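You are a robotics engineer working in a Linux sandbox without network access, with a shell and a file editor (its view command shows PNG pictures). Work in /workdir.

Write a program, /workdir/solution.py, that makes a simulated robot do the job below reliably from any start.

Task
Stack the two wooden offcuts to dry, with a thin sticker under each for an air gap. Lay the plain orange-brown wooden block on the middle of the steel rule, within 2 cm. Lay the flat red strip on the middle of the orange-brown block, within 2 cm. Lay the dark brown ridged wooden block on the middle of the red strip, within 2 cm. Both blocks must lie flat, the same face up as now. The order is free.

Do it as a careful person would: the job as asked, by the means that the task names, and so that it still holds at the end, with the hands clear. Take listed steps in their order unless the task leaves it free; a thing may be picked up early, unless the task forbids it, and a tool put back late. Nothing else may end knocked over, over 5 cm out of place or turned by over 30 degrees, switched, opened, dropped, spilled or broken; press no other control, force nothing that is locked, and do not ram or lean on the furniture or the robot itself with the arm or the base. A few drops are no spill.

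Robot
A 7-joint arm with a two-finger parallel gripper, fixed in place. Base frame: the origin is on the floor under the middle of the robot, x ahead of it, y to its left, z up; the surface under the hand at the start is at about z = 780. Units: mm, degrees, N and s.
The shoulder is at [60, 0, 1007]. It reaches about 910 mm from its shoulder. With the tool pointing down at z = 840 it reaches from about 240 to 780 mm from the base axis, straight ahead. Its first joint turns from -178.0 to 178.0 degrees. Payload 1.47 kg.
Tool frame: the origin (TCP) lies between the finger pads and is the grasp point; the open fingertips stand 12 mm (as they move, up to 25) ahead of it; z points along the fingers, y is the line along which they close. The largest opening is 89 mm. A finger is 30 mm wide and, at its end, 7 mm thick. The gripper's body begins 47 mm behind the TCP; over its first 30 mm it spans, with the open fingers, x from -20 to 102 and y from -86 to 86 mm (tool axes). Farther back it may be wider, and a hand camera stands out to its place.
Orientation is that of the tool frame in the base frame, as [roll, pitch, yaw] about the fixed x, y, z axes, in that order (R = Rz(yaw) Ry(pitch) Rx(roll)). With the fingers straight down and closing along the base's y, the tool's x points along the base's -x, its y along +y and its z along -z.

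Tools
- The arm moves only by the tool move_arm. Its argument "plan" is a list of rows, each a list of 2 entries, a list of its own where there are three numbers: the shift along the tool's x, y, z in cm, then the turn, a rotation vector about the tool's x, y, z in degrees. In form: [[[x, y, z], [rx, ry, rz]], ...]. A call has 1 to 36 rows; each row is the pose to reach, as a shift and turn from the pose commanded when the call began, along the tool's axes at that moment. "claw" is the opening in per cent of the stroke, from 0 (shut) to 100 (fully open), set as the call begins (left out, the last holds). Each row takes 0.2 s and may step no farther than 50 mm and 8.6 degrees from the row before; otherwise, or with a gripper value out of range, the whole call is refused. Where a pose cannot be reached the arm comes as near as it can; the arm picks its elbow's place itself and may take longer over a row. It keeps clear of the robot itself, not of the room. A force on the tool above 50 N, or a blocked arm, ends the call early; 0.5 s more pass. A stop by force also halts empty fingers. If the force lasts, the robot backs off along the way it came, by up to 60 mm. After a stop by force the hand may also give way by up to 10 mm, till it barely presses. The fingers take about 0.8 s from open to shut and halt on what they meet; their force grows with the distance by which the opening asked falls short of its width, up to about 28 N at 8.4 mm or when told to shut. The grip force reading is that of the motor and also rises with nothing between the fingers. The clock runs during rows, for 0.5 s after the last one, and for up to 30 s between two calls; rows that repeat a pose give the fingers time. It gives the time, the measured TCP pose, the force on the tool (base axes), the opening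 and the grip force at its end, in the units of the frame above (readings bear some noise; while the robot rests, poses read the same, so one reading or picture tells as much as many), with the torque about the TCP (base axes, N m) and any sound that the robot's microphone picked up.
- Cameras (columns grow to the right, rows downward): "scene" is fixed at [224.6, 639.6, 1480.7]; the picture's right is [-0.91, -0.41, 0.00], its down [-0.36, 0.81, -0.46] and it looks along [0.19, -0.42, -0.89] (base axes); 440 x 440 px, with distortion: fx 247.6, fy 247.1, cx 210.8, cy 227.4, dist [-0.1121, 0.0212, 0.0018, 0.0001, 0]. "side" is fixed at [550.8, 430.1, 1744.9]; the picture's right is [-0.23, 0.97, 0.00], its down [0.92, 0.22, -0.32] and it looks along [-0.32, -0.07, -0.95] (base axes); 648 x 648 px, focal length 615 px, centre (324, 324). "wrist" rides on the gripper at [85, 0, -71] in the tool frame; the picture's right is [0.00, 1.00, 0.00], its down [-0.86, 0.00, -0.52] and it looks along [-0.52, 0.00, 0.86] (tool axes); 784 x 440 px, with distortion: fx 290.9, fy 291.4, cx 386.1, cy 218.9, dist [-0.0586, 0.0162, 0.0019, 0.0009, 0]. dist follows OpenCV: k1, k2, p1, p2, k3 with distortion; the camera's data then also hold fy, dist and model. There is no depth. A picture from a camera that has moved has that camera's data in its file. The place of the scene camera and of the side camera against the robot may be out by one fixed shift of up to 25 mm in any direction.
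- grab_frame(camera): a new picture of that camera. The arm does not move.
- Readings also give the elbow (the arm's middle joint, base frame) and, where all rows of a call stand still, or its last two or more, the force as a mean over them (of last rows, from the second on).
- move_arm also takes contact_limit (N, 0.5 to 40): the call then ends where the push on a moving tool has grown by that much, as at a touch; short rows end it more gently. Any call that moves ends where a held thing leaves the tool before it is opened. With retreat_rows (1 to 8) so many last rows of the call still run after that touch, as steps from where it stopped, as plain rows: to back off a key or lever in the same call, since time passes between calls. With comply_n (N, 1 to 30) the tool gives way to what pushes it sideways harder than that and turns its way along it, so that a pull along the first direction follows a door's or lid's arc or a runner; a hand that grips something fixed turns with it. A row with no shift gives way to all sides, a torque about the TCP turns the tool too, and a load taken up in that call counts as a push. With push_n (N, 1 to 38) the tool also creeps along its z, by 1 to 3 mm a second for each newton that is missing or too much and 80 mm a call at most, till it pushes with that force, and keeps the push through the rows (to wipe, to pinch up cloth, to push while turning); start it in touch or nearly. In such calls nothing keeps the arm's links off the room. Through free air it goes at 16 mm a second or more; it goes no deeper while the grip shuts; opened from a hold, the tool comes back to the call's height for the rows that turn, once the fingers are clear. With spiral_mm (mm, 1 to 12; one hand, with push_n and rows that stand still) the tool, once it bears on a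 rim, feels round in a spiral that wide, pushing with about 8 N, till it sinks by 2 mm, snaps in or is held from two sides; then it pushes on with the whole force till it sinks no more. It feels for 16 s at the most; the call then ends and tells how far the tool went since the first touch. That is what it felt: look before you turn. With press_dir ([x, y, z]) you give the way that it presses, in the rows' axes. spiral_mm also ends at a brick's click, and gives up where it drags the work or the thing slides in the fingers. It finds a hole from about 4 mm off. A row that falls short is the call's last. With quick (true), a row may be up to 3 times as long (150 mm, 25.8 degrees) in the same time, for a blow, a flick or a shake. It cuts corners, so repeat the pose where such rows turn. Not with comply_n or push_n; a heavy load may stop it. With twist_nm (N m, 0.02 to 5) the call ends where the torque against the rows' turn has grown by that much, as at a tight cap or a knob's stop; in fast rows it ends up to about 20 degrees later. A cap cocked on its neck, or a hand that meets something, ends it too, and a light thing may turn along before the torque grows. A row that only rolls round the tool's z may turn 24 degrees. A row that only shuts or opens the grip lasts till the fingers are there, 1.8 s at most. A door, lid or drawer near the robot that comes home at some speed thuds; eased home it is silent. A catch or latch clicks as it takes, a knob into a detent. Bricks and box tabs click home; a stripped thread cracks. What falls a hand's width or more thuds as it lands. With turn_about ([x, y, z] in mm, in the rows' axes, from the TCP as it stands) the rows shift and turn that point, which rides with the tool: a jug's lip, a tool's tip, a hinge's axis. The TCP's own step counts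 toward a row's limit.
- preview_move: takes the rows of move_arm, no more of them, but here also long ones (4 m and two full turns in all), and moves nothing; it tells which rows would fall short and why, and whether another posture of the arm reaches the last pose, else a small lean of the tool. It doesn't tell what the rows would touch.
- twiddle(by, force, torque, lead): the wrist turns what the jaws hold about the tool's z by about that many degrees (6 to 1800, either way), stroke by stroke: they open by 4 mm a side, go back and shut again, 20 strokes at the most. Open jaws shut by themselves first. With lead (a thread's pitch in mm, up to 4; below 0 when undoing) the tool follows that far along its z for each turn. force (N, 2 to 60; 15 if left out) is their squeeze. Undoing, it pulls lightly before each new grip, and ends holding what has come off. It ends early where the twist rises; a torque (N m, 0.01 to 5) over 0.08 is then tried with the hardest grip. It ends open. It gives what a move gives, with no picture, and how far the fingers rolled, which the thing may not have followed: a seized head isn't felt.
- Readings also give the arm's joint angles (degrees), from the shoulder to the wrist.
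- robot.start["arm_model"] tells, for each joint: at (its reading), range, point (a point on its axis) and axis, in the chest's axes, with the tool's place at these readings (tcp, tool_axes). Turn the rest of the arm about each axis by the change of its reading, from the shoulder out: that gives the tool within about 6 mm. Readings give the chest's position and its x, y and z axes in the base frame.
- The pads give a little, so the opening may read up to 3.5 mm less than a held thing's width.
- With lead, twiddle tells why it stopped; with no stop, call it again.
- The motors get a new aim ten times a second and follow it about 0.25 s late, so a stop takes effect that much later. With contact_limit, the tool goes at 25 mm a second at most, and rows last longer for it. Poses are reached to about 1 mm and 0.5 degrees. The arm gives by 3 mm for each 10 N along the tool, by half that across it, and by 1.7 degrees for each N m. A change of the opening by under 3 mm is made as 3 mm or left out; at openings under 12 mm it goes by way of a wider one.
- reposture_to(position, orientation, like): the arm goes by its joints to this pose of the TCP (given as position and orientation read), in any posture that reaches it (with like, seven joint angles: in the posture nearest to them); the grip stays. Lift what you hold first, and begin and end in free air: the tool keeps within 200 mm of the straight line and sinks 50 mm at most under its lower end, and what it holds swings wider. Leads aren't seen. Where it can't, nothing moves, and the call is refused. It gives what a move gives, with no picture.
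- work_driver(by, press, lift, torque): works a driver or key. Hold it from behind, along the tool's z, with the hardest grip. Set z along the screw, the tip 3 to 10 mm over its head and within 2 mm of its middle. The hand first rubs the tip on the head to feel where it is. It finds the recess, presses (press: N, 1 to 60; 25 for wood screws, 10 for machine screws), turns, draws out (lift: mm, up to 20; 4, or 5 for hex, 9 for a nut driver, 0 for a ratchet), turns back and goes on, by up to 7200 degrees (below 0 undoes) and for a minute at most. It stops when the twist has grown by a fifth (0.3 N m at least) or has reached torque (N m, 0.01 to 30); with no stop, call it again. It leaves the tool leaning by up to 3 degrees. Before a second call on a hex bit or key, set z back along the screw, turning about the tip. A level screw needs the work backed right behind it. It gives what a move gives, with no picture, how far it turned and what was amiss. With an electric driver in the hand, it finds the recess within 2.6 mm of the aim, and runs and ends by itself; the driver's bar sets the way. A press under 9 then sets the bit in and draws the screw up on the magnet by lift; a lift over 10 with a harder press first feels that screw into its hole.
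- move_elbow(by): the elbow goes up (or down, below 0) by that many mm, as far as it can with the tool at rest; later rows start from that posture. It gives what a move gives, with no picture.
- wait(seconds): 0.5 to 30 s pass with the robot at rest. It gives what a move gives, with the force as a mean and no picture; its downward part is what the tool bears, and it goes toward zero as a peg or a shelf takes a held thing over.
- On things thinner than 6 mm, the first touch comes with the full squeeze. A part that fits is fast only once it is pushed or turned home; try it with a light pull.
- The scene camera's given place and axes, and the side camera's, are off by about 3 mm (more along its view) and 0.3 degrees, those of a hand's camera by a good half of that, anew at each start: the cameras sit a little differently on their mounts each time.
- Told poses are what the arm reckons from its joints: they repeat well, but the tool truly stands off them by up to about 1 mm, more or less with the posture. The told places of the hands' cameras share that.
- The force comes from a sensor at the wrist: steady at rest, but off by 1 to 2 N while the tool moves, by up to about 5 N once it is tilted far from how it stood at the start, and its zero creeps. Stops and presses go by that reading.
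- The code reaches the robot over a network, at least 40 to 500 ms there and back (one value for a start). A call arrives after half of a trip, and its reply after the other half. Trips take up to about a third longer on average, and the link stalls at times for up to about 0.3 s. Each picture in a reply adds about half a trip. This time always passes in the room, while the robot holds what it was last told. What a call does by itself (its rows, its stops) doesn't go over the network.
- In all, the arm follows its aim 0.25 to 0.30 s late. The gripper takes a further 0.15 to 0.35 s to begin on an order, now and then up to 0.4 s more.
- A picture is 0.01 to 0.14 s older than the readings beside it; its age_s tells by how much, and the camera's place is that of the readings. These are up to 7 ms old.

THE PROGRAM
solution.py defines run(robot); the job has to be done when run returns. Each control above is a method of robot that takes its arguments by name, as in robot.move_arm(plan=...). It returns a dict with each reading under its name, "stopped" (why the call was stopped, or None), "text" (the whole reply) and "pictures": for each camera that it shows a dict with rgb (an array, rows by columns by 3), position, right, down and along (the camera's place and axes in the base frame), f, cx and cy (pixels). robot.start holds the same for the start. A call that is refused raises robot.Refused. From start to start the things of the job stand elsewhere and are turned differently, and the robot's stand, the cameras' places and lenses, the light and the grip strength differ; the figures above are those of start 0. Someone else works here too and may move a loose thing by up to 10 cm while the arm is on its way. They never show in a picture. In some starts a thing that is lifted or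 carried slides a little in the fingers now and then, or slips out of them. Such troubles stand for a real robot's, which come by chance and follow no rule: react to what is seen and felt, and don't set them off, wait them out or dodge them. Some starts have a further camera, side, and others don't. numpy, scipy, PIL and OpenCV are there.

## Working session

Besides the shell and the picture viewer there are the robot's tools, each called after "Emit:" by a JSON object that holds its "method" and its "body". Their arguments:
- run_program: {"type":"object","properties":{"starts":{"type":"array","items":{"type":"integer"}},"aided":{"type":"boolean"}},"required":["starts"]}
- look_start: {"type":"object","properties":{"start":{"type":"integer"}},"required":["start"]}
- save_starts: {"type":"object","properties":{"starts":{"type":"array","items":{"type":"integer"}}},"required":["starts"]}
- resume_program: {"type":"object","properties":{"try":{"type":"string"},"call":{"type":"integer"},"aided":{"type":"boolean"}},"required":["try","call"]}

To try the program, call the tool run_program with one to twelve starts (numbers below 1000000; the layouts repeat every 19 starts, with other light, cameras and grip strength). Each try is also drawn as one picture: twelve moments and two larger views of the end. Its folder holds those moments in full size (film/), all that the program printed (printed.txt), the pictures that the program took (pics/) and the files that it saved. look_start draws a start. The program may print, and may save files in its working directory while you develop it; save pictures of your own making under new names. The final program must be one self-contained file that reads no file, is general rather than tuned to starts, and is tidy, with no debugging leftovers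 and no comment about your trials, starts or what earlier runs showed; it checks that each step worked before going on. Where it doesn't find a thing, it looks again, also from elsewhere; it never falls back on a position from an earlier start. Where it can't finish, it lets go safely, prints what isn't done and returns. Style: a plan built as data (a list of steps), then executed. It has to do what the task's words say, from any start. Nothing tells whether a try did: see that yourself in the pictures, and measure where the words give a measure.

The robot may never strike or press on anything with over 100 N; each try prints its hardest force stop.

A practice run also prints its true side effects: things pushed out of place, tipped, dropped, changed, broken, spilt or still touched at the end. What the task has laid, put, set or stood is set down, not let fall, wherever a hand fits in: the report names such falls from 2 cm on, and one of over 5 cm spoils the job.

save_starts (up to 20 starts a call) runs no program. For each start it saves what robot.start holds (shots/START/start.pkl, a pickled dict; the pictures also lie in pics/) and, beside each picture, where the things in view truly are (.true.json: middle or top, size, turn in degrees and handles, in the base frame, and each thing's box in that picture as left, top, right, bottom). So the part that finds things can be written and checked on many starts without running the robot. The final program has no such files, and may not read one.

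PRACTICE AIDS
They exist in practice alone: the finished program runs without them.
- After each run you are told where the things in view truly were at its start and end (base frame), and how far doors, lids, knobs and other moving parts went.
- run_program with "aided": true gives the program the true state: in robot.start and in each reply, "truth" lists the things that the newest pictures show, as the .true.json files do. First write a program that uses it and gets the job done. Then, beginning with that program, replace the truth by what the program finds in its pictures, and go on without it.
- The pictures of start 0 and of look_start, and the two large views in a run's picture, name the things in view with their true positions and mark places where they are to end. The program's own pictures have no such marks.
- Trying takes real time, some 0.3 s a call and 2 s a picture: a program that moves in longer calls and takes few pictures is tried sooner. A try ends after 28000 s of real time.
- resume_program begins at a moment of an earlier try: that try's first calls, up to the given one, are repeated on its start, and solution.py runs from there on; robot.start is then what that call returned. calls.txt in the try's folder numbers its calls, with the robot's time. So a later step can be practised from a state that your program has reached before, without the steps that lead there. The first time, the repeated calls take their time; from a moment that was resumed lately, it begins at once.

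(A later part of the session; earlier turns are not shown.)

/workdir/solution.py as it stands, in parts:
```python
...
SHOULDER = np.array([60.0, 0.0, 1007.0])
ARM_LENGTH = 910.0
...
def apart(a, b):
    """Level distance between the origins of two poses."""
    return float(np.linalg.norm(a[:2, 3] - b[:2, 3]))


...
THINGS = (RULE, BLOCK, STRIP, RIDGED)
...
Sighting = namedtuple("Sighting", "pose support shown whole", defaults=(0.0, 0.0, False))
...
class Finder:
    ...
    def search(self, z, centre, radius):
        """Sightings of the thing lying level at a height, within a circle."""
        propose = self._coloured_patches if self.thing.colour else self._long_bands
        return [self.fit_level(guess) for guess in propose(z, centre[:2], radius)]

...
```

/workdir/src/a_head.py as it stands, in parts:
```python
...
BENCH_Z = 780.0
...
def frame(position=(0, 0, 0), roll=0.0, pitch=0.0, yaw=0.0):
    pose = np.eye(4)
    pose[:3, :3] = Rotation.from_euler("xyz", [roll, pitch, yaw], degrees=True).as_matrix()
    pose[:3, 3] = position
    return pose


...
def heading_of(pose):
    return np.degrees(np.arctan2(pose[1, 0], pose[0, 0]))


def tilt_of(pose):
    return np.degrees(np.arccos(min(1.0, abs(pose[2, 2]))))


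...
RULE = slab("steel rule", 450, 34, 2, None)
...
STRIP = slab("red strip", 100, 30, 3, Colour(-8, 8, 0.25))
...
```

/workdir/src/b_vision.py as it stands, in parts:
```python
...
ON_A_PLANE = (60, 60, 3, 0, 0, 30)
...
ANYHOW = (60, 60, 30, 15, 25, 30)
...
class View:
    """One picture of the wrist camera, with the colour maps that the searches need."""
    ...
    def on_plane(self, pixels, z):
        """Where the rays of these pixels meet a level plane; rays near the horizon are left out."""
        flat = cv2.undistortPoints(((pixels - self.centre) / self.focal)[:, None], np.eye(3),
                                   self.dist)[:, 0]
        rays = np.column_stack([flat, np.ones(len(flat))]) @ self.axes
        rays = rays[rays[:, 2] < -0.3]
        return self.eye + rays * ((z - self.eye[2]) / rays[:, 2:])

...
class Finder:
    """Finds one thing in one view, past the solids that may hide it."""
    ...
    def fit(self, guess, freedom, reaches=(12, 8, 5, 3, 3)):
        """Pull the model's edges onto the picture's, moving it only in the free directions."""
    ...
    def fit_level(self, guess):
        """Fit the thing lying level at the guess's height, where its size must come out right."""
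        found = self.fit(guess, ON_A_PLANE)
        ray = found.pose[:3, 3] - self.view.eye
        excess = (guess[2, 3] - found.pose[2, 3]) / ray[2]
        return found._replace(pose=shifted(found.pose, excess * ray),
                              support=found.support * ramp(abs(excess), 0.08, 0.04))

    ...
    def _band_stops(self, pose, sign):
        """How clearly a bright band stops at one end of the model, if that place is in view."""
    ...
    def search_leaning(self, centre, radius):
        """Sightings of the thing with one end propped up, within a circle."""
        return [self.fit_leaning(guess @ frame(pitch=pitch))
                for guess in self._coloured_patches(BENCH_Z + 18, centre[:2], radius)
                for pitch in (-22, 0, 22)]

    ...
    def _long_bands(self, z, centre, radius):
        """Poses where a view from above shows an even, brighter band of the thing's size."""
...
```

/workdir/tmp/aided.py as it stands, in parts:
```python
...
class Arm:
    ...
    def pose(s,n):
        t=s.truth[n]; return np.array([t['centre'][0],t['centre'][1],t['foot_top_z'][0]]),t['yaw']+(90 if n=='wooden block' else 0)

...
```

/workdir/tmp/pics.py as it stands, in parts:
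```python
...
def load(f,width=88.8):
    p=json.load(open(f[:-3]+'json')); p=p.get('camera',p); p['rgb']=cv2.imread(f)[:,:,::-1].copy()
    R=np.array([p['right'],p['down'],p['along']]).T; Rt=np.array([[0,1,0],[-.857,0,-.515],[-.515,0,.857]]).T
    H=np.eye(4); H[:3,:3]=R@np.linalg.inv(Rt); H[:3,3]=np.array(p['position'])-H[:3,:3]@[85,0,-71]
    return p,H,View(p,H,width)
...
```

```bash
cd /workdir && cp -r src src_bak_019 && cp solution.py tmp/solution_019.py; cat tmp/pics.py; ls runs/019_start1020 runs/019_start1020/pics | head -60; ls runs/019_start1014/pics | wc -l; cat runs/019_start1014/calls.txt | cut -c1-150 | sed -n 30,75p
```

```text
import sys,glob,json,cv2,numpy as np
sys.path.insert(0,'tmp')
exec(''.join(open('src/'+f).read() for f in ('a_head.py','b_vision.py','c_arm.py','d_bench.py')))
from mont import mont
def load(f,width=88.8):
    p=json.load(open(f[:-3]+'json')); p=p.get('camera',p); p['rgb']=cv2.imread(f)[:,:,::-1].copy()
    R=np.array([p['right'],p['down'],p['along']]).T; Rt=np.array([[0,1,0],[-.857,0,-.515],[-.515,0,.857]]).T
    H=np.eye(4); H[:3,:3]=R@np.linalg.inv(Rt); H[:3,3]=np.array(p['position'])-H[:3,:3]@[85,0,-71]
    return p,H,View(p,H,width)
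if __name__=='__main__':
    fs=sorted(glob.glob(sys.argv[1]+'/pics/*_wrist.png')); a,b=int(sys.argv[2]),int(sys.argv[3]); ims=[]
    for f in fs[a:b]:
        p,H,v=load(f); im=cv2.imread(f); cv2.putText(im,'%s z%d'%(f[-13:-10],H[2,3]),(5,25),0,.9,(0,255,0),2); ims.append(im)
    print(len(fs)); mont(ims,4,420,'tmp/a.png')
runs/019_start1020:
calls.txt
film
film.png
pics
printed.txt
solution.py

runs/019_start1020/pics:
000_scene.json
000_scene.png
000_side.json
000_side.png
000_wrist.json
000_wrist.png
002_wrist.json
002_wrist.png
005_wrist.json
005_wrist.png
008_wrist.json
008_wrist.png
011_wrist.json
011_wrist.png
014_wrist.json
014_wrist.png
017_wrist.json
017_wrist.png
020_wrist.json
020_wrist.png
023_wrist.json
023_wrist.png
026_wrist.json
026_wrist.png
029_wrist.json
029_wrist.png
124
30 56.3 s grab_frame
31 61.5 s move_arm
32 62.5 s move_arm
33 63.9 s move_arm
34 65.0 s move_arm
35 66.8 s move_arm
36 66.9 s grab_frame
37 70.7 s move_arm
38 70.7 s grab_frame
39 72.7 s move_arm
40 74.1 s move_arm
41 77.3 s move_arm
42 77.4 s grab_frame
43 78.6 s move_arm
44 81.5 s move_arm
45 83.3 s move_arm
46 83.3 s grab_frame
47 85.4 s move_arm
48 85.4 s grab_frame
49 87.6 s move_arm
50 88.8 s move_arm
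51 90.4 s move_arm
52 91.8 s move_arm
53 91.9 s grab_frame
54 95.3 s move_arm
55 95.3 s grab_frame
56 98.0 s move_arm
57 98.1 s grab_frame
58 100.5 s move_arm
59 101.9 s move_arm
60 105.1 s move_arm
61 105.1 s grab_frame
62 107.2 s move_arm
63 108.6 s move_arm
64 110.0 s move_arm
65 110.1 s grab_frame
66 111.7 s move_arm
67 113.1 s move_arm
68 116.3 s move_arm
69 116.4 s grab_frame
70 118.4 s move_arm
71 119.8 s move_arm
72 121.2 s move_arm
73 121.2 s grab_frame
74 123.2 s move_arm
75 124.6 s move_arm
```

View /workdir/runs/019_start1014/film.png

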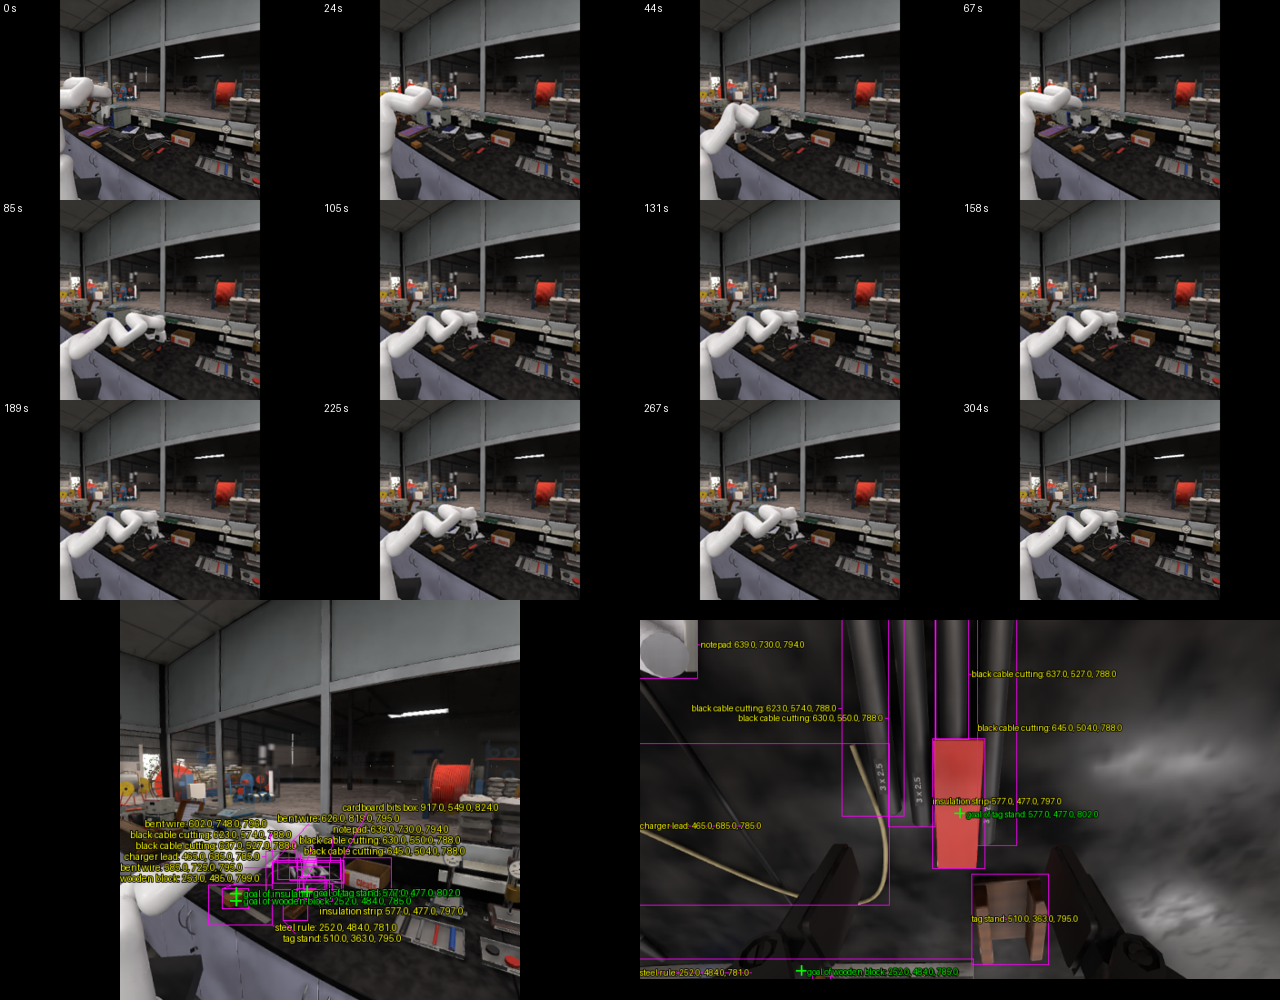

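View /workdir/runs/019_start1020/film.png

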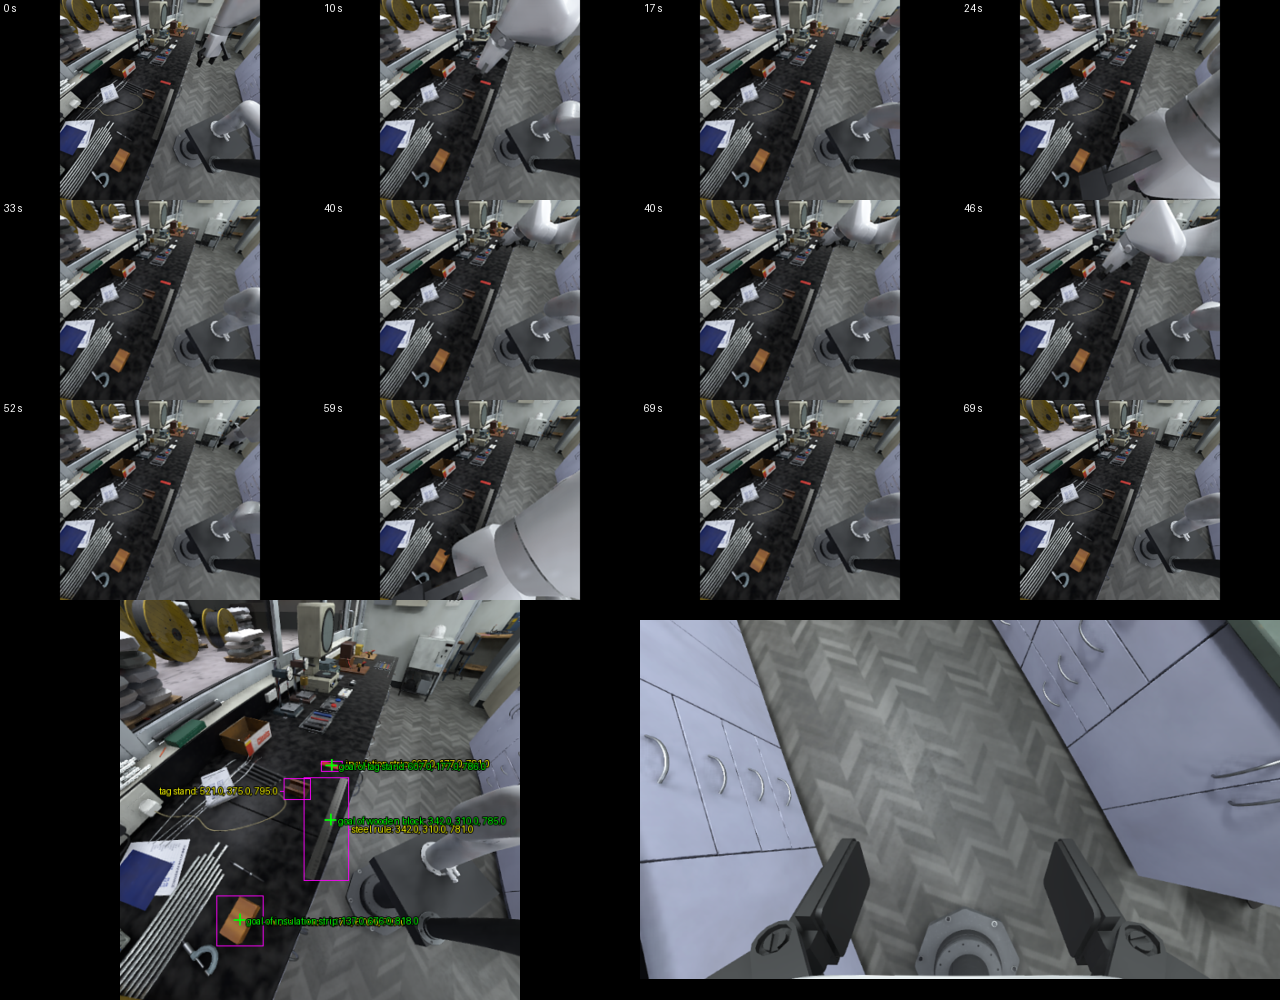

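```bash
cd /workdir && python tmp/pics.py runs/019_start1020 0 12 && cp tmp/a.png tmp/a1020.png; python tmp/pics.py runs/019_start1014 10 26; cat runs/019_start1020/calls.txt
```

```text
11
60
1 3.4 s reposture_to
2 3.6 s grab_frame
3 10.4 s reposture_to
4 10.7 s grab_frame
5 17.3 s reposture_to
6 17.6 s grab_frame
7 24.1 s reposture_to
8 24.4 s grab_frame
9 33.2 s reposture_to
10 33.4 s grab_frame
11 39.8 s reposture_to
12 40.0 s grab_frame
13 45.8 s reposture_to
14 46.0 s grab_frame
15 52.2 s reposture_to
16 52.5 s grab_frame
17 58.8 s reposture_to
18 59.0 s grab_frame
19 68.9 s reposture_to
20 69.2 s grab_frame
```

View /workdir/tmp/a1020.png

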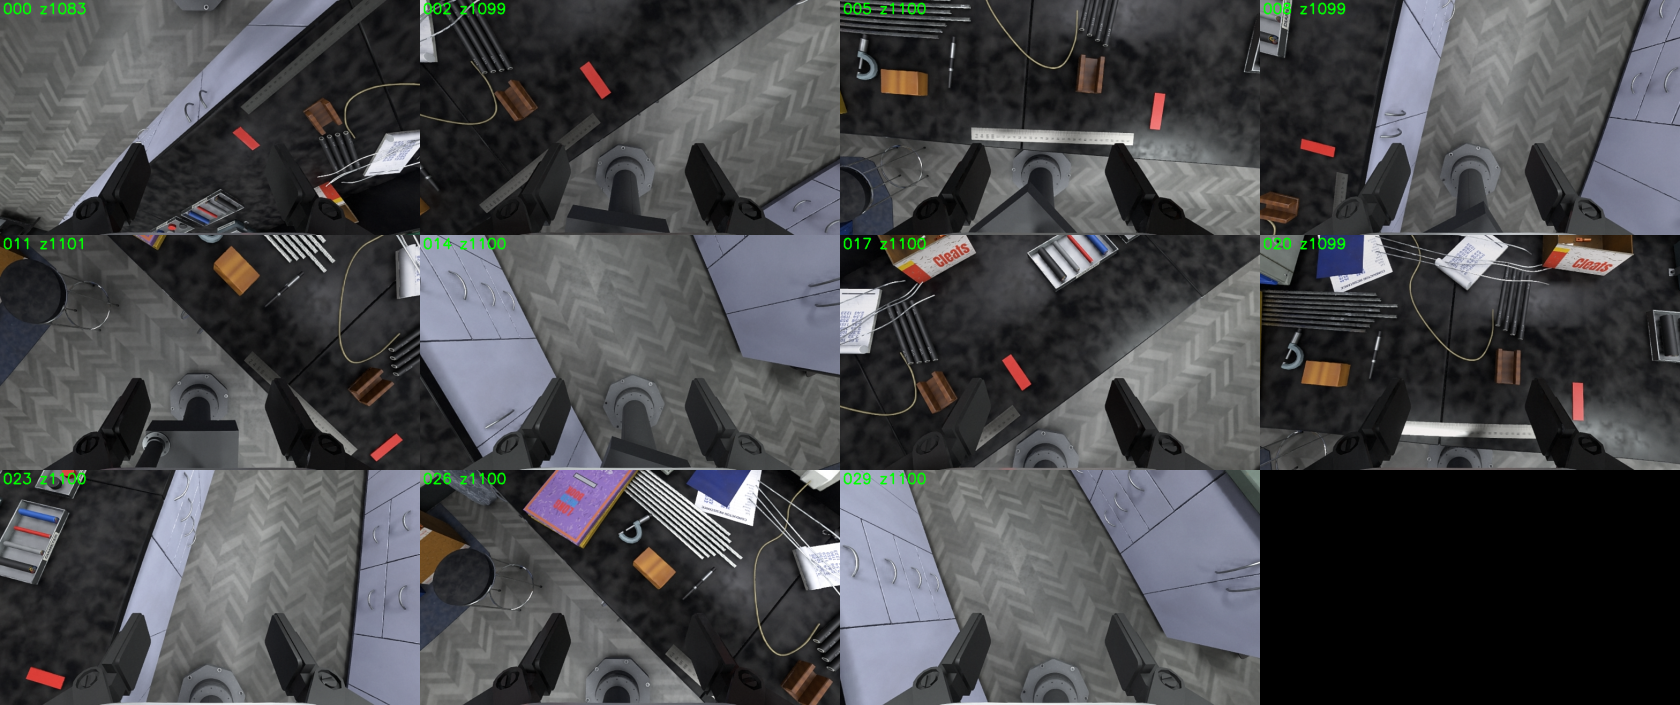

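```bash
cd /workdir && cat > tmp/d1020.py <<'E'
import sys; sys.argv=['x']
exec(open('tmp/pics.py').read().split("if __name__")[0])
T=frame((342,310,780),yaw=-42)
for n in ('002','005','011','017','020'):
    p,H,v=load('runs/019_start1020/pics/%s_wrist.png'%n)
    middle=v.on_plane(np.array([v.centre-(0,70)]),BENCH_Z)[0]
    F=Finder(v,RULE)
    print(n,'middle',middle.round(),'dist',np.linalg.norm(middle[:2]-T[:2,3]).round())
    s=F.fit_level(T); print('  true',s.pose[:3,3].round(),round(s.support,2),round(s.shown,2),s.whole)
    s=F.fit(T,ON_A_PLANE); print('  truefit',s.pose[:3,3].round(),round(s.support,2),round(s.shown,2),s.whole, F._band_stops(s.pose,-1),F._band_stops(s.pose,1))
    for g in F._long_bands(BENCH_Z,middle[:2],400):
        s=F.fit_level(g); print('   ',g[:3,3].round(),round(heading_of(g)),'->',s.pose[:3,3].round(),round(s.support,2),round(s.shown,2),s.whole)
E
python tmp/d1020.py
```

```text
002 middle [623.  95. 780.] dist 353.0
  true [342. 311. 780.] 1.0 0.38 False
  truefit [342. 311. 780.] 1.0 0.38 False [] [np.float32(1.0)]
    [349. 309. 780.] 136 -> [342. 311. 780.] 1.0 0.38 False
    [353. 311. 780.] 134 -> [342. 311. 780.] 1.0 0.38 False
    [343. 304. 780.] 138 -> [342. 310. 780.] 1.0 0.38 False
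    [341. 300. 780.] 140 -> [342. 311. 780.] 1.0 0.38 False
    [335. 299. 780.] 142 -> [342. 310. 780.] 1.0 0.37 False
005 middle [429. 437. 780.] dist 154.0
  true [341. 310. 780.] 1.0 0.91 False
  truefit [341. 310. 780.] 1.0 0.91 False [] [np.float32(1.0)]
    [345. 310. 780.] 138 -> [341. 310. 780.] 1.0 0.91 False
    [337. 310. 780.] 136 -> [341. 310. 780.] 1.0 0.91 False
    [337. 312. 780.] 140 -> [341. 310. 780.] 1.0 0.91 False
    [343. 310. 780.] 134 -> [341. 310. 780.] 1.0 0.91 False
    [342. 314. 780.] 142 -> [341. 310. 780.] 1.0 0.91 False
011 middle [ 64. 572. 780.] dist 382.0
  true [341. 309. 780.] 1.0 0.28 False
  truefit [341. 309. 780.] 1.0 0.28 False [np.float32(1.0)] []
    [329. 309. 780.] 136 -> [341. 309. 780.] 1.0 0.28 False
    [327. 306. 780.] 134 -> [341. 309. 780.] 1.0 0.28 False
    [323. 302. 780.] 132 -> [341. 309. 780.] 1.0 0.28 False
    [333. 313. 780.] 138 -> [341. 309. 780.] 1.0 0.28 False
    [338. 317. 780.] 140 -> [341. 309. 780.] 1.0 0.28 False
017 middle [784. 123. 780.] dist 480.0
  true [342. 311. 780.] 1.0 0.28 False
  truefit [342. 311. 780.] 1.0 0.28 False [] [np.float32(1.0)]
    [1075.  228.  780.] 42 -> [1070.  228.  780.] 0.72 0.43 False
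    [1071.  231.  780.] 44 -> [1069.  228.  780.] 0.72 0.43 False
    [1067.  234.  780.] 46 -> [1063.  233.  780.] 0.33 0.43 False
    [1120.  170.  780.] 38 -> [1109.  177.  780.] 0.45 0.35 False
    [1105.  196.  780.] 48 -> [1094.  191.  780.] 0.29 0.37 False
020 middle [536. 559. 780.] dist 316.0
  true [341. 309. 780.] 0.0 0.0 False
  truefit [341. 309. 780.] 0.0 0.0 False [] []
    [376. 272. 780.] 138 -> [379. 275. 780.] 0.0 0.0 False
    [377. 271. 780.] 136 -> [380. 274. 780.] 0.0 0.0 False
    [377. 278. 780.] 140 -> [376. 277. 780.] 0.0 0.0 False
    [173. 474. 780.] 134 -> [167. 468. 780.] 0.44 0.54 False
    [175. 444. 780.] 142 -> [180. 456. 780.] 0.39 0.57 False
```

```bash
cd /workdir && cat runs/019_start1020/pics/005_wrist.json; echo; cmp runs/019_start1020/solution.py solution.py; cat > tmp/d1020b.py <<'E'
import sys; sys.argv=['x']
exec(open('tmp/pics.py').read().split("if __name__")[0])
best={t:Sighting(None) for t in THINGS}
for n in ('002','005','008','011','014','017','020','023','026','029'):
    p,H,view=load('runs/019_start1020/pics/%s_wrist.png'%n)
    middle = view.on_plane(np.array([view.centre - (0, 70)]), BENCH_Z)[0]
    for thing in THINGS:
        radius = 700 if thing.colour else 400
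        for found in Finder(view, thing).search(BENCH_Z, middle, radius):
            if found.shown > 0.35 and apart(found.pose, frame(SHOULDER)) < ARM_LENGTH:
                best[thing] = max(best[thing], found, key=merit)
    print(n,[(t.name[:5],None if s.pose is None else s.pose[:2,3].round().tolist(),round(float(s.support),2),round(s.shown,2),s.whole) for t,s in best.items()])
E
python tmp/d1020b.py
```

```text
{"position": [394.4, 393.6, 1200.7], "right": [0.7625, -0.647, -0.0036], "down": [-0.6431, -0.7585, 0.1055], "along": [-0.071, -0.0783, -0.9944], "f": 290.9, "cx": 386.1, "cy": 218.9, "fy": 291.4, "dist": [-0.0586, 0.0162, 0.0019, 0.0009, 0], "model": "radial", "age_s": 0.041}
002 [('steel', [342.0, 311.0], 1.0, 0.38, False), ('orang', None, 0.0, 0.0, False), ('red s', [607.0, 177.0], 1.0, 1.0, True), ('dark ', [521.0, 375.0], 0.91, 1.0, True)]
005 [('steel', [341.0, 310.0], 1.0, 0.91, False), ('orang', [137.0, 677.0], 1.0, 1.0, True), ('red s', [607.0, 177.0], 1.0, 1.0, True), ('dark ', [521.0, 375.0], 0.91, 1.0, True)]
008 [('steel', [341.0, 310.0], 1.0, 0.91, False), ('orang', [137.0, 677.0], 1.0, 1.0, True), ('red s', [607.0, 177.0], 1.0, 1.0, True), ('dark ', [521.0, 375.0], 0.91, 1.0, True)]
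011 [('steel', [341.0, 310.0], 1.0, 0.91, False), ('orang', [137.0, 677.0], 1.0, 1.0, True), ('red s', [607.0, 177.0], 1.0, 1.0, True), ('dark ', [521.0, 375.0], 0.91, 1.0, True)]
014 [('steel', [341.0, 310.0], 1.0, 0.91, False), ('orang', [137.0, 677.0], 1.0, 1.0, True), ('red s', [607.0, 177.0], 1.0, 1.0, True), ('dark ', [521.0, 375.0], 0.91, 1.0, True)]
017 [('steel', [341.0, 310.0], 1.0, 0.91, False), ('orang', [137.0, 677.0], 1.0, 1.0, True), ('red s', [607.0, 177.0], 1.0, 1.0, True), ('dark ', [521.0, 375.0], 0.91, 1.0, True)]
020 [('steel', [341.0, 310.0], 1.0, 0.91, False), ('orang', [137.0, 677.0], 1.0, 1.0, True), ('red s', [607.0, 177.0], 1.0, 1.0, True), ('dark ', [521.0, 375.0], 0.91, 1.0, True)]
023 [('steel', [341.0, 310.0], 1.0, 0.91, False), ('orang', [137.0, 677.0], 1.0, 1.0, True), ('red s', [607.0, 177.0], 1.0, 1.0, True), ('dark ', [521.0, 375.0], 0.91, 1.0, True)]
026 [('steel', [341.0, 310.0], 1.0, 0.91, False), ('orang', [137.0, 677.0], 1.0, 1.0, True), ('red s', [607.0, 177.0], 1.0, 1.0, True), ('dark ', [521.0, 375.0], 0.91, 1.0, True)]
029 [('steel', [341.0, 310.0], 1.0, 0.91, False), ('orang', [137.0, 677.0], 1.0, 1.0, True), ('red s', [607.0, 177.0], 1.0, 1.0, True), ('dark ', [521.0, 375.0], 0.91, 1.0, True)]
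```

```bash
cd /workdir && cat > tmp/d1020c.py <<'E'
import sys; sys.argv=['x']
exec(open('tmp/pics.py').read().split("if __name__")[0])
T=frame((342,310,780),yaw=-42)
for n in ('002','005'):
    p,H,v=load('runs/019_start1020/pics/%s_wrist.png'%n)
    print(n,H[:3,3].round(1),Rotation.from_matrix(H[:3,:3]).as_euler('xyz',degrees=True).round(1))
    for d in ((0,0,0),(1,0,0),(2,0,0),(3,0,0),(-1,0,0),(-2,0,0),(-3,0,0),(0,1,0),(0,-1,0),(0,2,0),(0,-2,0)):
        v=View(p,H@frame(d),88.8); s=Finder(v,RULE).fit_level(T); print('  ',d,round(float(s.support),2),round(s.shown,2))
E
python tmp/d1020c.py; cat > tmp/d1014.py <<'E'
import sys; sys.argv=['x']
exec(open('tmp/pics.py').read().split("if __name__")[0])
fs=sorted(glob.glob('runs/019_start1014/pics/*_wrist.png'))
T=frame((577,477,795.5),yaw=37)
def sh(s): return '%s t%.1f h%.0f sup %.2f shown %.2f %s'%(s.pose[:3,3].round(1),tilt_of(s.pose),heading_of(s.pose),s.support,s.shown,s.whole)
for f in fs[17:30]:
    p,H,v=load(f); F=Finder(v,STRIP)
    print(f[-13:-10],H[:3,3].round(),'dist',np.linalg.norm(v.eye-T[:3,3]).round())
    print('   free ',sh(F.fit(T,ANYHOW,reaches=(20,14,10,7,5,3,3))))
    print('   level',[sh(s) for s in F.search(BENCH_Z,T[:3,3],150)][:2])
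    print('   lean ',[sh(s) for s in sorted(F.search_leaning(T[:3,3],150),key=lambda s:-s.support)][:1])
E
python tmp/d1014.py
```

```text
002 [ 522.2   79.2 1100. ] [179.8 -24.8   9.8]
   (0, 0, 0) 1.0 0.38
   (1, 0, 0) 1.0 0.35
   (2, 0, 0) 1.0 0.32
   (3, 0, 0) 1.0 0.29
   (-1, 0, 0) 1.0 0.4
   (-2, 0, 0) 1.0 0.41
   (-3, 0, 0) 1.0 0.45
   (0, 1, 0) 1.0 0.38
   (0, -1, 0) 1.0 0.36
   (0, 2, 0) 1.0 0.4
   (0, -2, 0) 1.0 0.36
005 [ 363.6  357.9 1100.5] [-179.8  -24.9   49.6]
   (0, 0, 0) 1.0 0.91
   (1, 0, 0) 0.0 0.0
   (2, 0, 0) 0.0 0.0
   (3, 0, 0) 0.0 0.0
   (-1, 0, 0) 1.0 0.95
   (-2, 0, 0) 1.0 0.95
   (-3, 0, 0) 1.0 0.96
   (0, 1, 0) 0.0 0.0
   (0, -1, 0) 1.0 0.91
   (0, 2, 0) 0.0 0.0
   (0, -2, 0) 1.0 0.92
060 [633. 423. 833.] dist 160.0
   free  [577.  477.  795.5] t0.0 h37 sup 0.00 shown 0.00 False
   level ['[609.3 396.2 780. ] t0.0 h45 sup 0.39 shown 1.00 True', '[603.  402.8 780. ] t0.0 h45 sup 0.38 shown 1.00 True']
   lean  ['[607.6 412.6 801.5] t15.5 h32 sup 0.38 shown 1.00 True']
066 [535. 490. 864.] dist 157.0
   free  [576.4 478.6 798. ] t2.0 h37 sup 1.00 shown 1.00 True
   level ['[568.2 463.4 780. ] t0.0 h37 sup 0.35 shown 1.00 True', '[579.7 472.2 780. ] t0.0 h37 sup 0.35 shown 1.00 True']
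   lean  ['[576.3 478.7 798.4] t2.0 h37 sup 0.00 shown 1.00 True']
068 [ 535.  489. 1039.] dist 334.0
   free  [575.9 479.2 799. ] t1.1 h37 sup 1.00 shown 1.00 True
   level ['[577.5 477.3 780. ] t0.0 h37 sup 0.52 shown 1.00 True', '[577.6 477.3 780. ] t0.0 h37 sup 0.52 shown 1.00 True']
   lean  ['[576.4 479.3 797.3] t9.5 h36 sup 1.00 shown 1.00 True']
071 [571. 478. 893.] dist 191.0
   free  [575.8 478.9 798.8] t1.2 h37 sup 1.00 shown 1.00 True
   level ['[574.7 475.9 780. ] t0.0 h37 sup 0.35 shown 1.00 True', '[574.7 475.9 780. ] t0.0 h37 sup 0.35 shown 1.00 True']
   lean  ['[575.8 479.  798.9] t0.9 h37 sup 0.00 shown 1.00 True']
076 [576. 481. 851.] dist 155.0
   free  [575.7 478.9 799.3] t0.8 h37 sup 1.00 shown 1.00 True
   level ['[567.1 471.8 780. ] t0.0 h37 sup 0.00 shown 1.00 True', '[567.8 472.1 780. ] t0.0 h37 sup 0.00 shown 1.00 True']
   lean  ['[580.9 471.4 800.2] t16.5 h54 sup 0.30 shown 1.00 True']
080 [571. 477. 893.] dist 191.0
   free  [575.6 478.9 798.7] t0.1 h37 sup 1.00 shown 1.00 True
   level ['[574.6 475.8 780. ] t0.0 h37 sup 0.35 shown 1.00 True', '[574.6 475.8 780. ] t0.0 h37 sup 0.35 shown 1.00 True']
   lean  ['[575.7 478.9 798.9] t0.2 h37 sup 0.00 shown 1.00 True']
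085 [579. 482. 852.] dist 156.0
   free  [575.5 479.  799.2] t0.3 h37 sup 1.00 shown 1.00 True
   level ['[566.4 471.8 780. ] t0.0 h37 sup 0.00 shown 1.00 True', '[567.  472.2 780. ] t0.0 h37 sup 0.00 shown 1.00 True']
   lean  ['[562.  425.7 793.2] t5.9 h126 sup 0.13 shown 0.75 False']
090 [574. 478. 893.] dist 191.0
   free  [575.9 478.9 798.9] t0.6 h37 sup 1.00 shown 1.00 True
   level ['[574.5 475.7 780. ] t0.0 h37 sup 0.35 shown 1.00 True', '[574.5 475.7 780. ] t0.0 h37 sup 0.35 shown 1.00 True']
   lean  ['[575.9 479.  799.1] t0.9 h37 sup 0.00 shown 1.00 True']
095 [579. 482. 851.] dist 157.0
   free  [575.6 479.  799.2] t0.1 h37 sup 1.00 shown 1.00 True
   level ['[571.7 473.7 780. ] t0.0 h37 sup 0.35 shown 1.00 True', '[571.6 473.7 780. ] t0.0 h37 sup 0.35 shown 1.00 True']
   lean  ['[515.  474.9 787.8] t13.5 h128 sup 0.15 shown 0.78 False']
100 [574. 478. 893.] dist 192.0
   free  [575.4 478.9 798.9] t0.1 h37 sup 1.00 shown 1.00 True
   level ['[573.9 475.7 780. ] t0.0 h37 sup 0.35 shown 1.00 True', '[573.8 475.8 780. ] t0.0 h37 sup 0.35 shown 1.00 True']
   lean  ['[575.4 479.  799.1] t0.9 h37 sup 0.00 shown 1.00 True']
105 [578. 482. 852.] dist 156.0
   free  [575.4 479.1 799.2] t0.5 h37 sup 1.00 shown 1.00 True
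   level ['[566.8 472.  780. ] t0.0 h37 sup 0.00 shown 1.00 True', '[566.  471.5 780. ] t0.0 h37 sup 0.00 shown 1.00 True']
   lean  ['[519.  478.7 791.7] t7.7 h129 sup 0.11 shown 0.76 False']
109 [573. 479. 893.] dist 191.0
   free  [575.7 479.  798.5] t0.3 h37 sup 1.00 shown 1.00 True
   level ['[574.4 475.9 780. ] t0.0 h37 sup 0.35 shown 1.00 True', '[574.4 475.8 780. ] t0.0 h37 sup 0.35 shown 1.00 True']
   lean  ['[575.7 479.  798.8] t0.8 h37 sup 0.00 shown 1.00 True']
112 [ 563.  469. 1065.] dist 363.0
   free  [576.3 479.7 803.9] t5.0 h37 sup 1.00 shown 1.00 True
   level ['[576.3 479.6 780. ] t0.0 h37 sup 0.52 shown 1.00 True', '[576.4 479.7 780. ] t0.0 h37 sup 0.52 shown 1.00 True']
   lean  ['[577.5 480.5 802.8] t17.4 h37 sup 1.00 shown 1.00 True']
```

View /workdir/tmp/a.png

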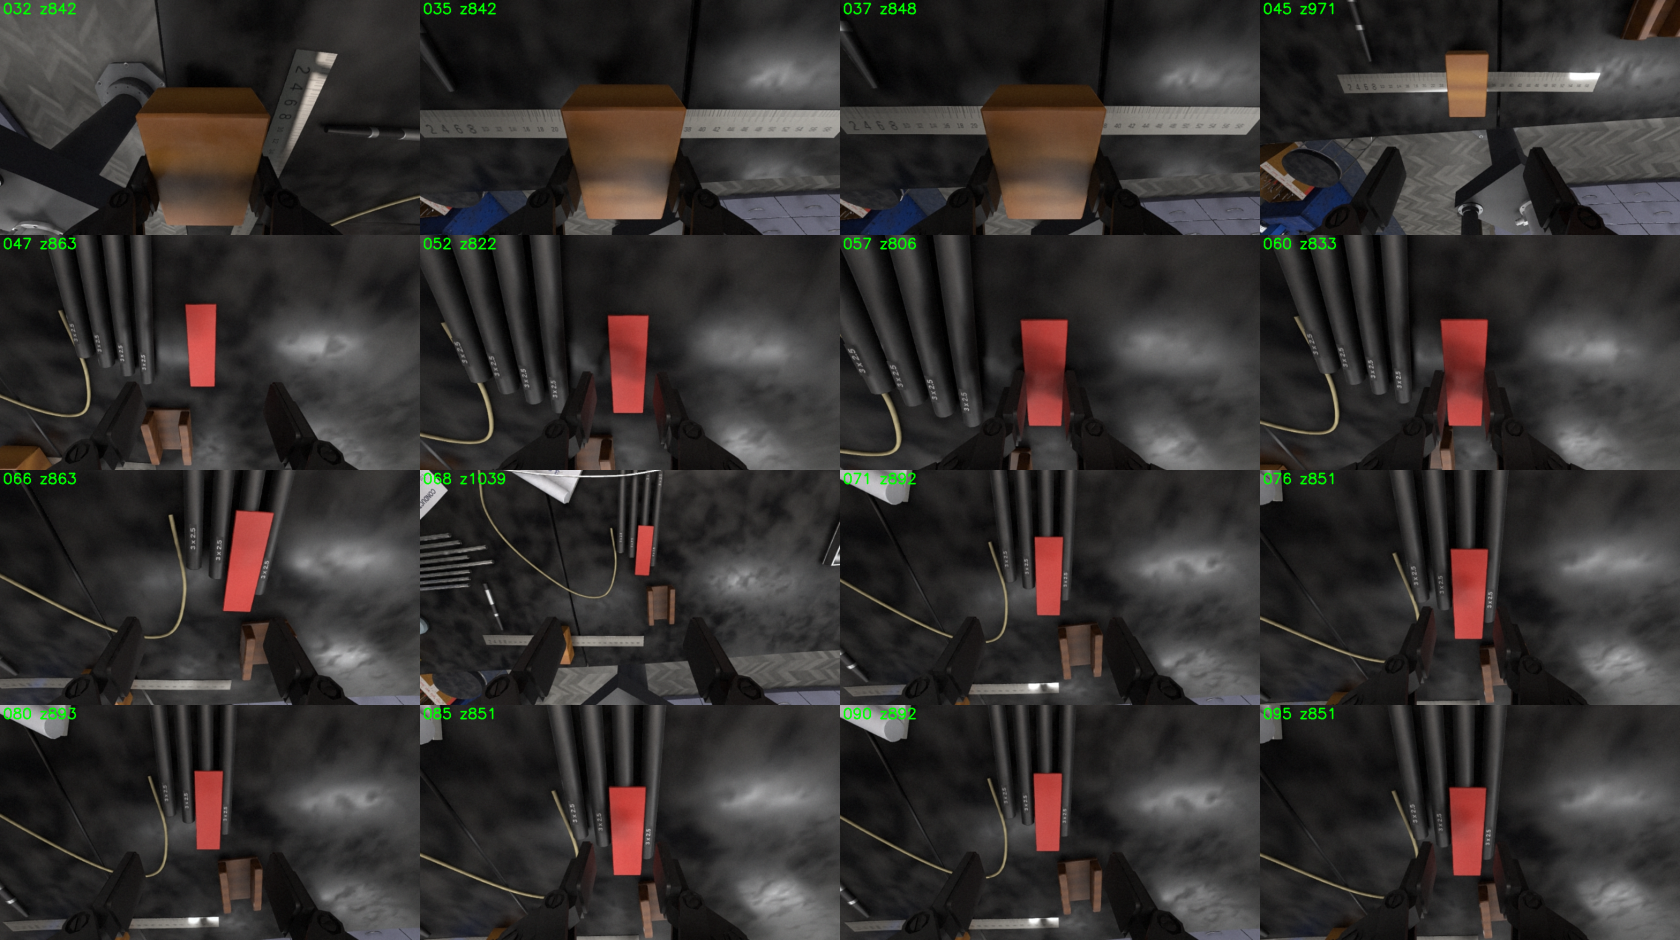

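```bash
cd /workdir && for d in runs/017_* runs/019_*; do echo -n "$(basename $d | cut -c10-):$(grep -c reposture $d/calls.txt) "; done; echo; ls tmp/*.py | tr '\n' ' '; echo; cat tmp/shim.py; cat tmp/build.sh; ls tmp/*drop* tmp/*harn* 2>/dev/null; cat tmp/ev4.py; cat tmp/ev2.py
```

```text
1000:1 1001:2 1002:2 1003:2 1004:2 1005:2 1006:1 1007:1 1008:3 1009:1 1010:5 1011:3 1012:2 1013:5 1014:3 1015:5 1016:5 1017:5 1018:1 1019:2 1020:10 1021:2 1022:2 1023:3 
tmp/aided.py tmp/col.py tmp/d1014.py tmp/d1020.py tmp/d1020b.py tmp/d1020c.py tmp/data.py tmp/dbg.py tmp/dbg2.py tmp/dbg3.py tmp/dbg4.py tmp/ev.py tmp/ev2.py tmp/ev3.py tmp/ev4.py tmp/ev5.py tmp/kin.py tmp/lay.py tmp/mont.py tmp/pics.py tmp/res.py tmp/shim.py tmp/slides.py tmp/solution_017.py tmp/solution_019.py tmp/t_drop.py tmp/t_drop2.py tmp/t_drop3.py tmp/t_dropfn.py tmp/tilt.py 


# ================= development shim
import pickle, traceback, time
_LOG = open('log.txt', 'w')
def log(*a): print(*a, file=_LOG, flush=True)
def ps(p): return '%s h%.1f t%.1f' % (p[:3, 3].round(1).tolist(), heading_of(p), tilt_of(p))
_NM = {'wooden block': BLOCK, 'tag stand': RIDGED, 'insulation strip': STRIP, 'steel rule': RULE}
class Spy:
    def __init__(s, r): s.r = r; s.start = s.last = r.start; s.Refused = r.Refused; s.n = 0; s.truth = {}
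    def __getattr__(s, name):
        def call(**k):
            rep = getattr(s.r, name)(**k)
            for t in rep.get('truth', []):
                if t['name'] in _NM:
                    o = s.truth.get(t['name'])
                    if o is None or np.abs(np.array(o['centre']) - t['centre']).max() > 1 or o['yaw'] != t['yaw']: log('      truth', t['name'], t['centre'], t['yaw'], t['tilt'])
                    s.truth[t['name']] = t
            if name == 'grab_frame':
                log('   snap', s.n)
                pickle.dump(dict(tag='x', pic=rep['pictures']['wrist'], truth=dict(s.truth), position=s.last['position'], orientation=s.last['orientation'], width=s.last['width']), open('g%03d.pkl' % s.n, 'wb')); s.n += 1
            else:
                s.last = rep
                log('   ', rep['t'], name[:4], len(k.get('plan', [])), {a: round(b, 1) for a, b in k.items() if a in ('claw', 'contact_limit', 'push_n')}, rep['position'], np.round(rep['orientation']).astype(int).tolist(), 'w', rep['width'], 'Fz', rep['wrist_force'][2], (rep['stopped'] or '')[:50], 'SHORT' if 'out of reach' in rep['text'] else '')
            return rep
        return call
def _wrap(cls, name, show):
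    f = getattr(cls, name)
    def g(self, *a, **k):
        if not show: log(name, *[getattr(x, 'name', getattr(getattr(x, 'thing', 0), 'name', x)) for x in (a[0] if a and isinstance(a[0], list) else a)])
        t = time.process_time()
        try: r = f(self, *a, **k)
        except Exception as e:
            if not show: log('!!', name, repr(e))
            raise
        if show: log('  ', name, show(self, a, r), '(%.1fs)' % (time.process_time() - t))
        return r
    setattr(cls, name, g)
for _n in 'survey locate inspect pick carry set_down let_go slide_free lay set_aside check_stack'.split(): _wrap(Job, _n, None)
_wrap(Bench, 'see', lambda s, a, r: a[1].name + (' %s sup %.2f sh %.2f %s' % (ps(s.poses[a[1]]), r.support, r.shown, r.whole) if r else ' NONE'))
_wrap(Bench, 'choose_grasp', lambda s, a, r: '%s open %s room %.1f' % (ps(r.hand), r.opening, r.room))
_wrap(Bench, 'plan_route', lambda s, a, r: ' '.join('%d,%d,%d' % tuple(carried(np.linalg.inv(s.rule_frame()), p[:3, 3])) for p in r[::2]))
_wrap(Job, 'see_held', lambda s, a, r: 'NONE' if r is None else ps(r) + ' -> ' + ps(s.bias @ r))
_run = run
def run(robot):
    try: (globals().get('test') or _run)(Spy(robot))
    except Exception: log(traceback.format_exc()); print(traceback.format_exc()[-600:])
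cd /workdir; cat src/a_head.py src/b_vision.py src/c_arm.py src/d_bench.py src/e_job.py "$@" > solution.py; python -c "import ast;ast.parse(open('solution.py').read())"; wc -l solution.py
tmp/t_drop.py
tmp/t_drop2.py
tmp/t_drop3.py
tmp/t_dropfn.py
"""true and best false support of the rule, shifted along itself"""
import sys,json; sys.path.insert(0,'tmp')
from data import *
src=sys.argv[1]
exec(''.join(open(src+'/'+f).read() for f in ('a_head.py','b_vision.py','c_arm.py','d_bench.py')))
NM={'wooden block':BLOCK,'tag stand':RIDGED,'insulation strip':STRIP,'steel rule':RULE}
out=[]
for g in frames(sys.argv[2]):
    hand=frame(g['position'],*g['orientation']); W={NM[n]:tpose(t) for n,t in g['truth'].items()}
    if RULE not in W or g['width']<85 or hand[2,3]<960: continue
    v=View(g['pic'],hand,g['width']); b=Bench(); b.poses=W; T=W[RULE]
    f=Finder(v,RULE,[carried(p,x) for o,p in b.lying_on(RULE) for x in o.boxes]); t=f.fit_level(T)
    if not f._rate(T).whole: continue
    F=[f.fit_level(T@frame((x,0,0))) for x in range(-90,91,15) if x]
    F=[(r.support,carried(np.linalg.inv(T),r.pose[:3,3])[0]) for r in F if r.whole and apart(r.pose,T)>9]
    w=max(F,default=(0,0)); out.append((t.support,w[0]))
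    if w[0]>.56 or t.support<.85: print(g['file'][5:],'z%d true %.2f (%.1f) false %.2f at %d'%(hand[2,3],t.support,apart(t.pose,T),*w))
out=np.array(out); print(len(out),'true min/5%%/med %.2f %.2f %.2f'%(out[:,0].min(),*np.percentile(out[:,0],[5,50])),'false max/95%% %.2f %.2f'%(out[:,1].max(),np.percentile(out[:,1],95)),'least margin %.2f'%(out[:,0]-out[:,1]).min())
"""Bench.see on all logged frames, from noisy true poses"""
import sys,time,collections; sys.path.insert(0,'tmp')
from data import *
src=sys.argv[1]
exec(''.join(open(src+'/'+f).read() for f in ('a_head.py','b_vision.py','c_arm.py','d_bench.py')))
NM={'wooden block':BLOCK,'tag stand':RIDGED,'insulation strip':STRIP,'steel rule':RULE}
rng=np.random.default_rng(0); S=collections.defaultdict(list)
for g in frames(sys.argv[2]):
    hand=frame(g['position'],*g['orientation'])
    W={NM[n]:tpose(t) for n,t in g['truth'].items()}
    noise={th:frame((*rng.normal(0,1.5,2),0),yaw=rng.normal(0,.7)) for th in THINGS}
    if len(W)<4 or g['width']<85 or not 960<hand[2,3]<985 or any(t['tilt']>3 for t in g['truth'].values()): continue
    v=View(g['pic'],hand,g['width']); b=Bench(); b.poses={th:p@noise[th] for th,p in W.items()}
    for th in reversed(THINGS):
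        near=apart(W[th],hand)<140
        r=b.see(v,th,radius=150 if near else 0); cov=bool(b.lying_on(th))
        e=np.linalg.norm((b.poses[th]-W[th])[:3,3])
        if near: S[th.name,cov].append([bool(r),e,r.support if r else 1,r.shown if r else 1])
        if (near and not r) or e>7.5: print(g['file'][5:],th.name,cov,'err %.1f'%e,r and np.round(r[1:],2))
np.set_printoptions(precision=2,suppress=True)
for k,x in sorted(S.items()): x=np.array(x); print(k,int(x[:,0].sum()),'/',len(x),'err max %.1f mean %.1f'%(x[:,1].max(),x[:,1].mean()),'sup min',x[:,2].min().round(2),'shown min',x[:,3].min().round(2))
```

```bash
cd /workdir && cat tmp/t_dropfn.py tmp/t_drop3.py; cat tmp/res.py; cat tmp/data.py; ls runs | cut -c1-3 | sort | uniq -c | tr '\n' ' '
```

```text
def drop(job, thing, x, y, yaw, moving):
    for _ in range(6):
        try:
            job.free_hand(); job.locate(thing); job.pick(thing)
            rule = job.bench.rule_frame()
            opts = [rule @ frame((x, y, 0), yaw=yaw + k) for k in (0, 180)]
            goal = min(opts, key=lambda p: abs(wrap(heading_of(p @ np.linalg.inv(job.grip)) - azimuth(p[:3, 3]))))
            route = job.bench.plan_route(thing, job.grip, goal)
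            job.arm.move([p @ np.linalg.inv(job.grip) for p in route])
            if moving:
                job.arm._run(between(job.arm.pose, shifted(job.arm.pose, -np.sign(x) * 50 * rule[:3, 0]), 22), claw=(thing.width + 6) / .89)
            else:
                job.arm.grip(thing.width + 6)
            job.let_go()
            job.arm.look()
            t = [v for k, v in job.arm.robot.truth.items() if _NM[k] is thing][0]
            log('DROP', thing.name, x, y, yaw, moving, '->', carried(np.linalg.inv(rule), t['centre']).round().tolist(), 'yaw', round(wrap(t['yaw'] - heading_of(rule), 180)), 'tilt', t['tilt'])
            return
        except Setback as e: log('drop setback', e)


def tr(job, thing):
    return [v for k, v in job.arm.robot.truth.items() if _NM[k] is thing][0]

def test(robot):
    job = Job(robot); job.survey(); job.make_room()
    k = int(robot.start['position'][0])
    try:
        if k % 2:
            # plain block dropped by the rule; strip dropped at the block's ends
            for sc in [(0, 55, 90, 0), (40, 25, 20, 0)]:
                drop(job, BLOCK, *sc); job.lay(STACK[0]); log('RECOVERED')
            for sc in [(0, 58, 90, 0), (5, 72, 80, 0), (20, 85, 90, 0), (45, 45, 50, 0), (50, 10, 20, 0)]:
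                drop(job, STRIP, *sc); job.lay(STACK[1]); log('RECOVERED')
        else:
            # a stack whose lowest layer is off
            STACK[0] = STACK[0]._replace(along=24.0)
            for layer in STACK: job.lay(layer)
            STACK[0] = STACK[0]._replace(along=0.0)
            job.check_stack(); log('RECOVERED')
    except (Unfinished, Setback) as e: log('FAILED', e)
"""final errors of aided runs from their logs"""
import sys,glob,re,numpy as np
for d in sorted(glob.glob('runs/%s_*'%sys.argv[1]),key=lambda x:int(x.split('start')[1])):
    L=open(d+'/log.txt').read(); T={}
    for m in re.finditer(r'truth (.*?) (\[.*?\]) (\S+) (\S+)',L): T[m[1]]=np.array(eval(m[2]))
    o=['steel rule','wooden block','insulation strip','tag stand']
    print(d[5:],[round(float(np.linalg.norm((T[a]-T[b])[:2])),1) for a,b in zip(o,o[1:])] if len(T)==4 else '', 'picks',L.count('\npick '),'locates',L.count('\nlocate '),'surveys',L.count('repo'),'heldNONE',L.count('see_held NONE'),'SHORT',L.count('SHORT'),[x[3:90] for x in L.split('\n') if x.startswith('!!')])
import glob,pickle,numpy as np,cv2
from scipy.spatial.transform import Rotation as Rot
DIM={'wooden block':(100,60,35),'tag stand':(90,60,30),'insulation strip':(100,30,3),'steel rule':(450,34,2)}
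def tpose(t):
    T=np.eye(4); T[:3,:3]=Rot.from_euler('z',t['yaw']+(90 if t['name']=='wooden block' else 0),degrees=True).as_matrix()
    T[:3,3]=t['centre']; z=t['foot_top_z']; T[2,3]=(z[0]+z[1])/2-DIM[t['name']][2]/2
    return T
def proj(p,X):
    R=np.array([p['right'],p['down'],p['along']]); c=(X-p['position'])@R.T
    x,y=c[...,0]/c[...,2],c[...,1]/c[...,2]; k1,k2,p1,p2,k3=p.get('dist',[0]*5); r=x*x+y*y; d=1+k1*r+k2*r*r
    return np.stack([p['f']*(x*d+2*p1*x*y+p2*(r+2*x*x))+p['cx'],p.get('fy',p['f'])*(y*d+p1*(r+2*y*y)+2*p2*x*y)+p['cy']],-1)
def frames(pat='runs/00[45]_*/g*.pkl'):
    for f in sorted(glob.glob(pat)):
        g=pickle.load(open(f,'rb')); g['file']=f; yield g
      1 002       2 003       4 004      12 005       1 006       2 007       6 008       2 009       6 010       6 011       2 012       2 013      12 017       2 018      12 019 
```

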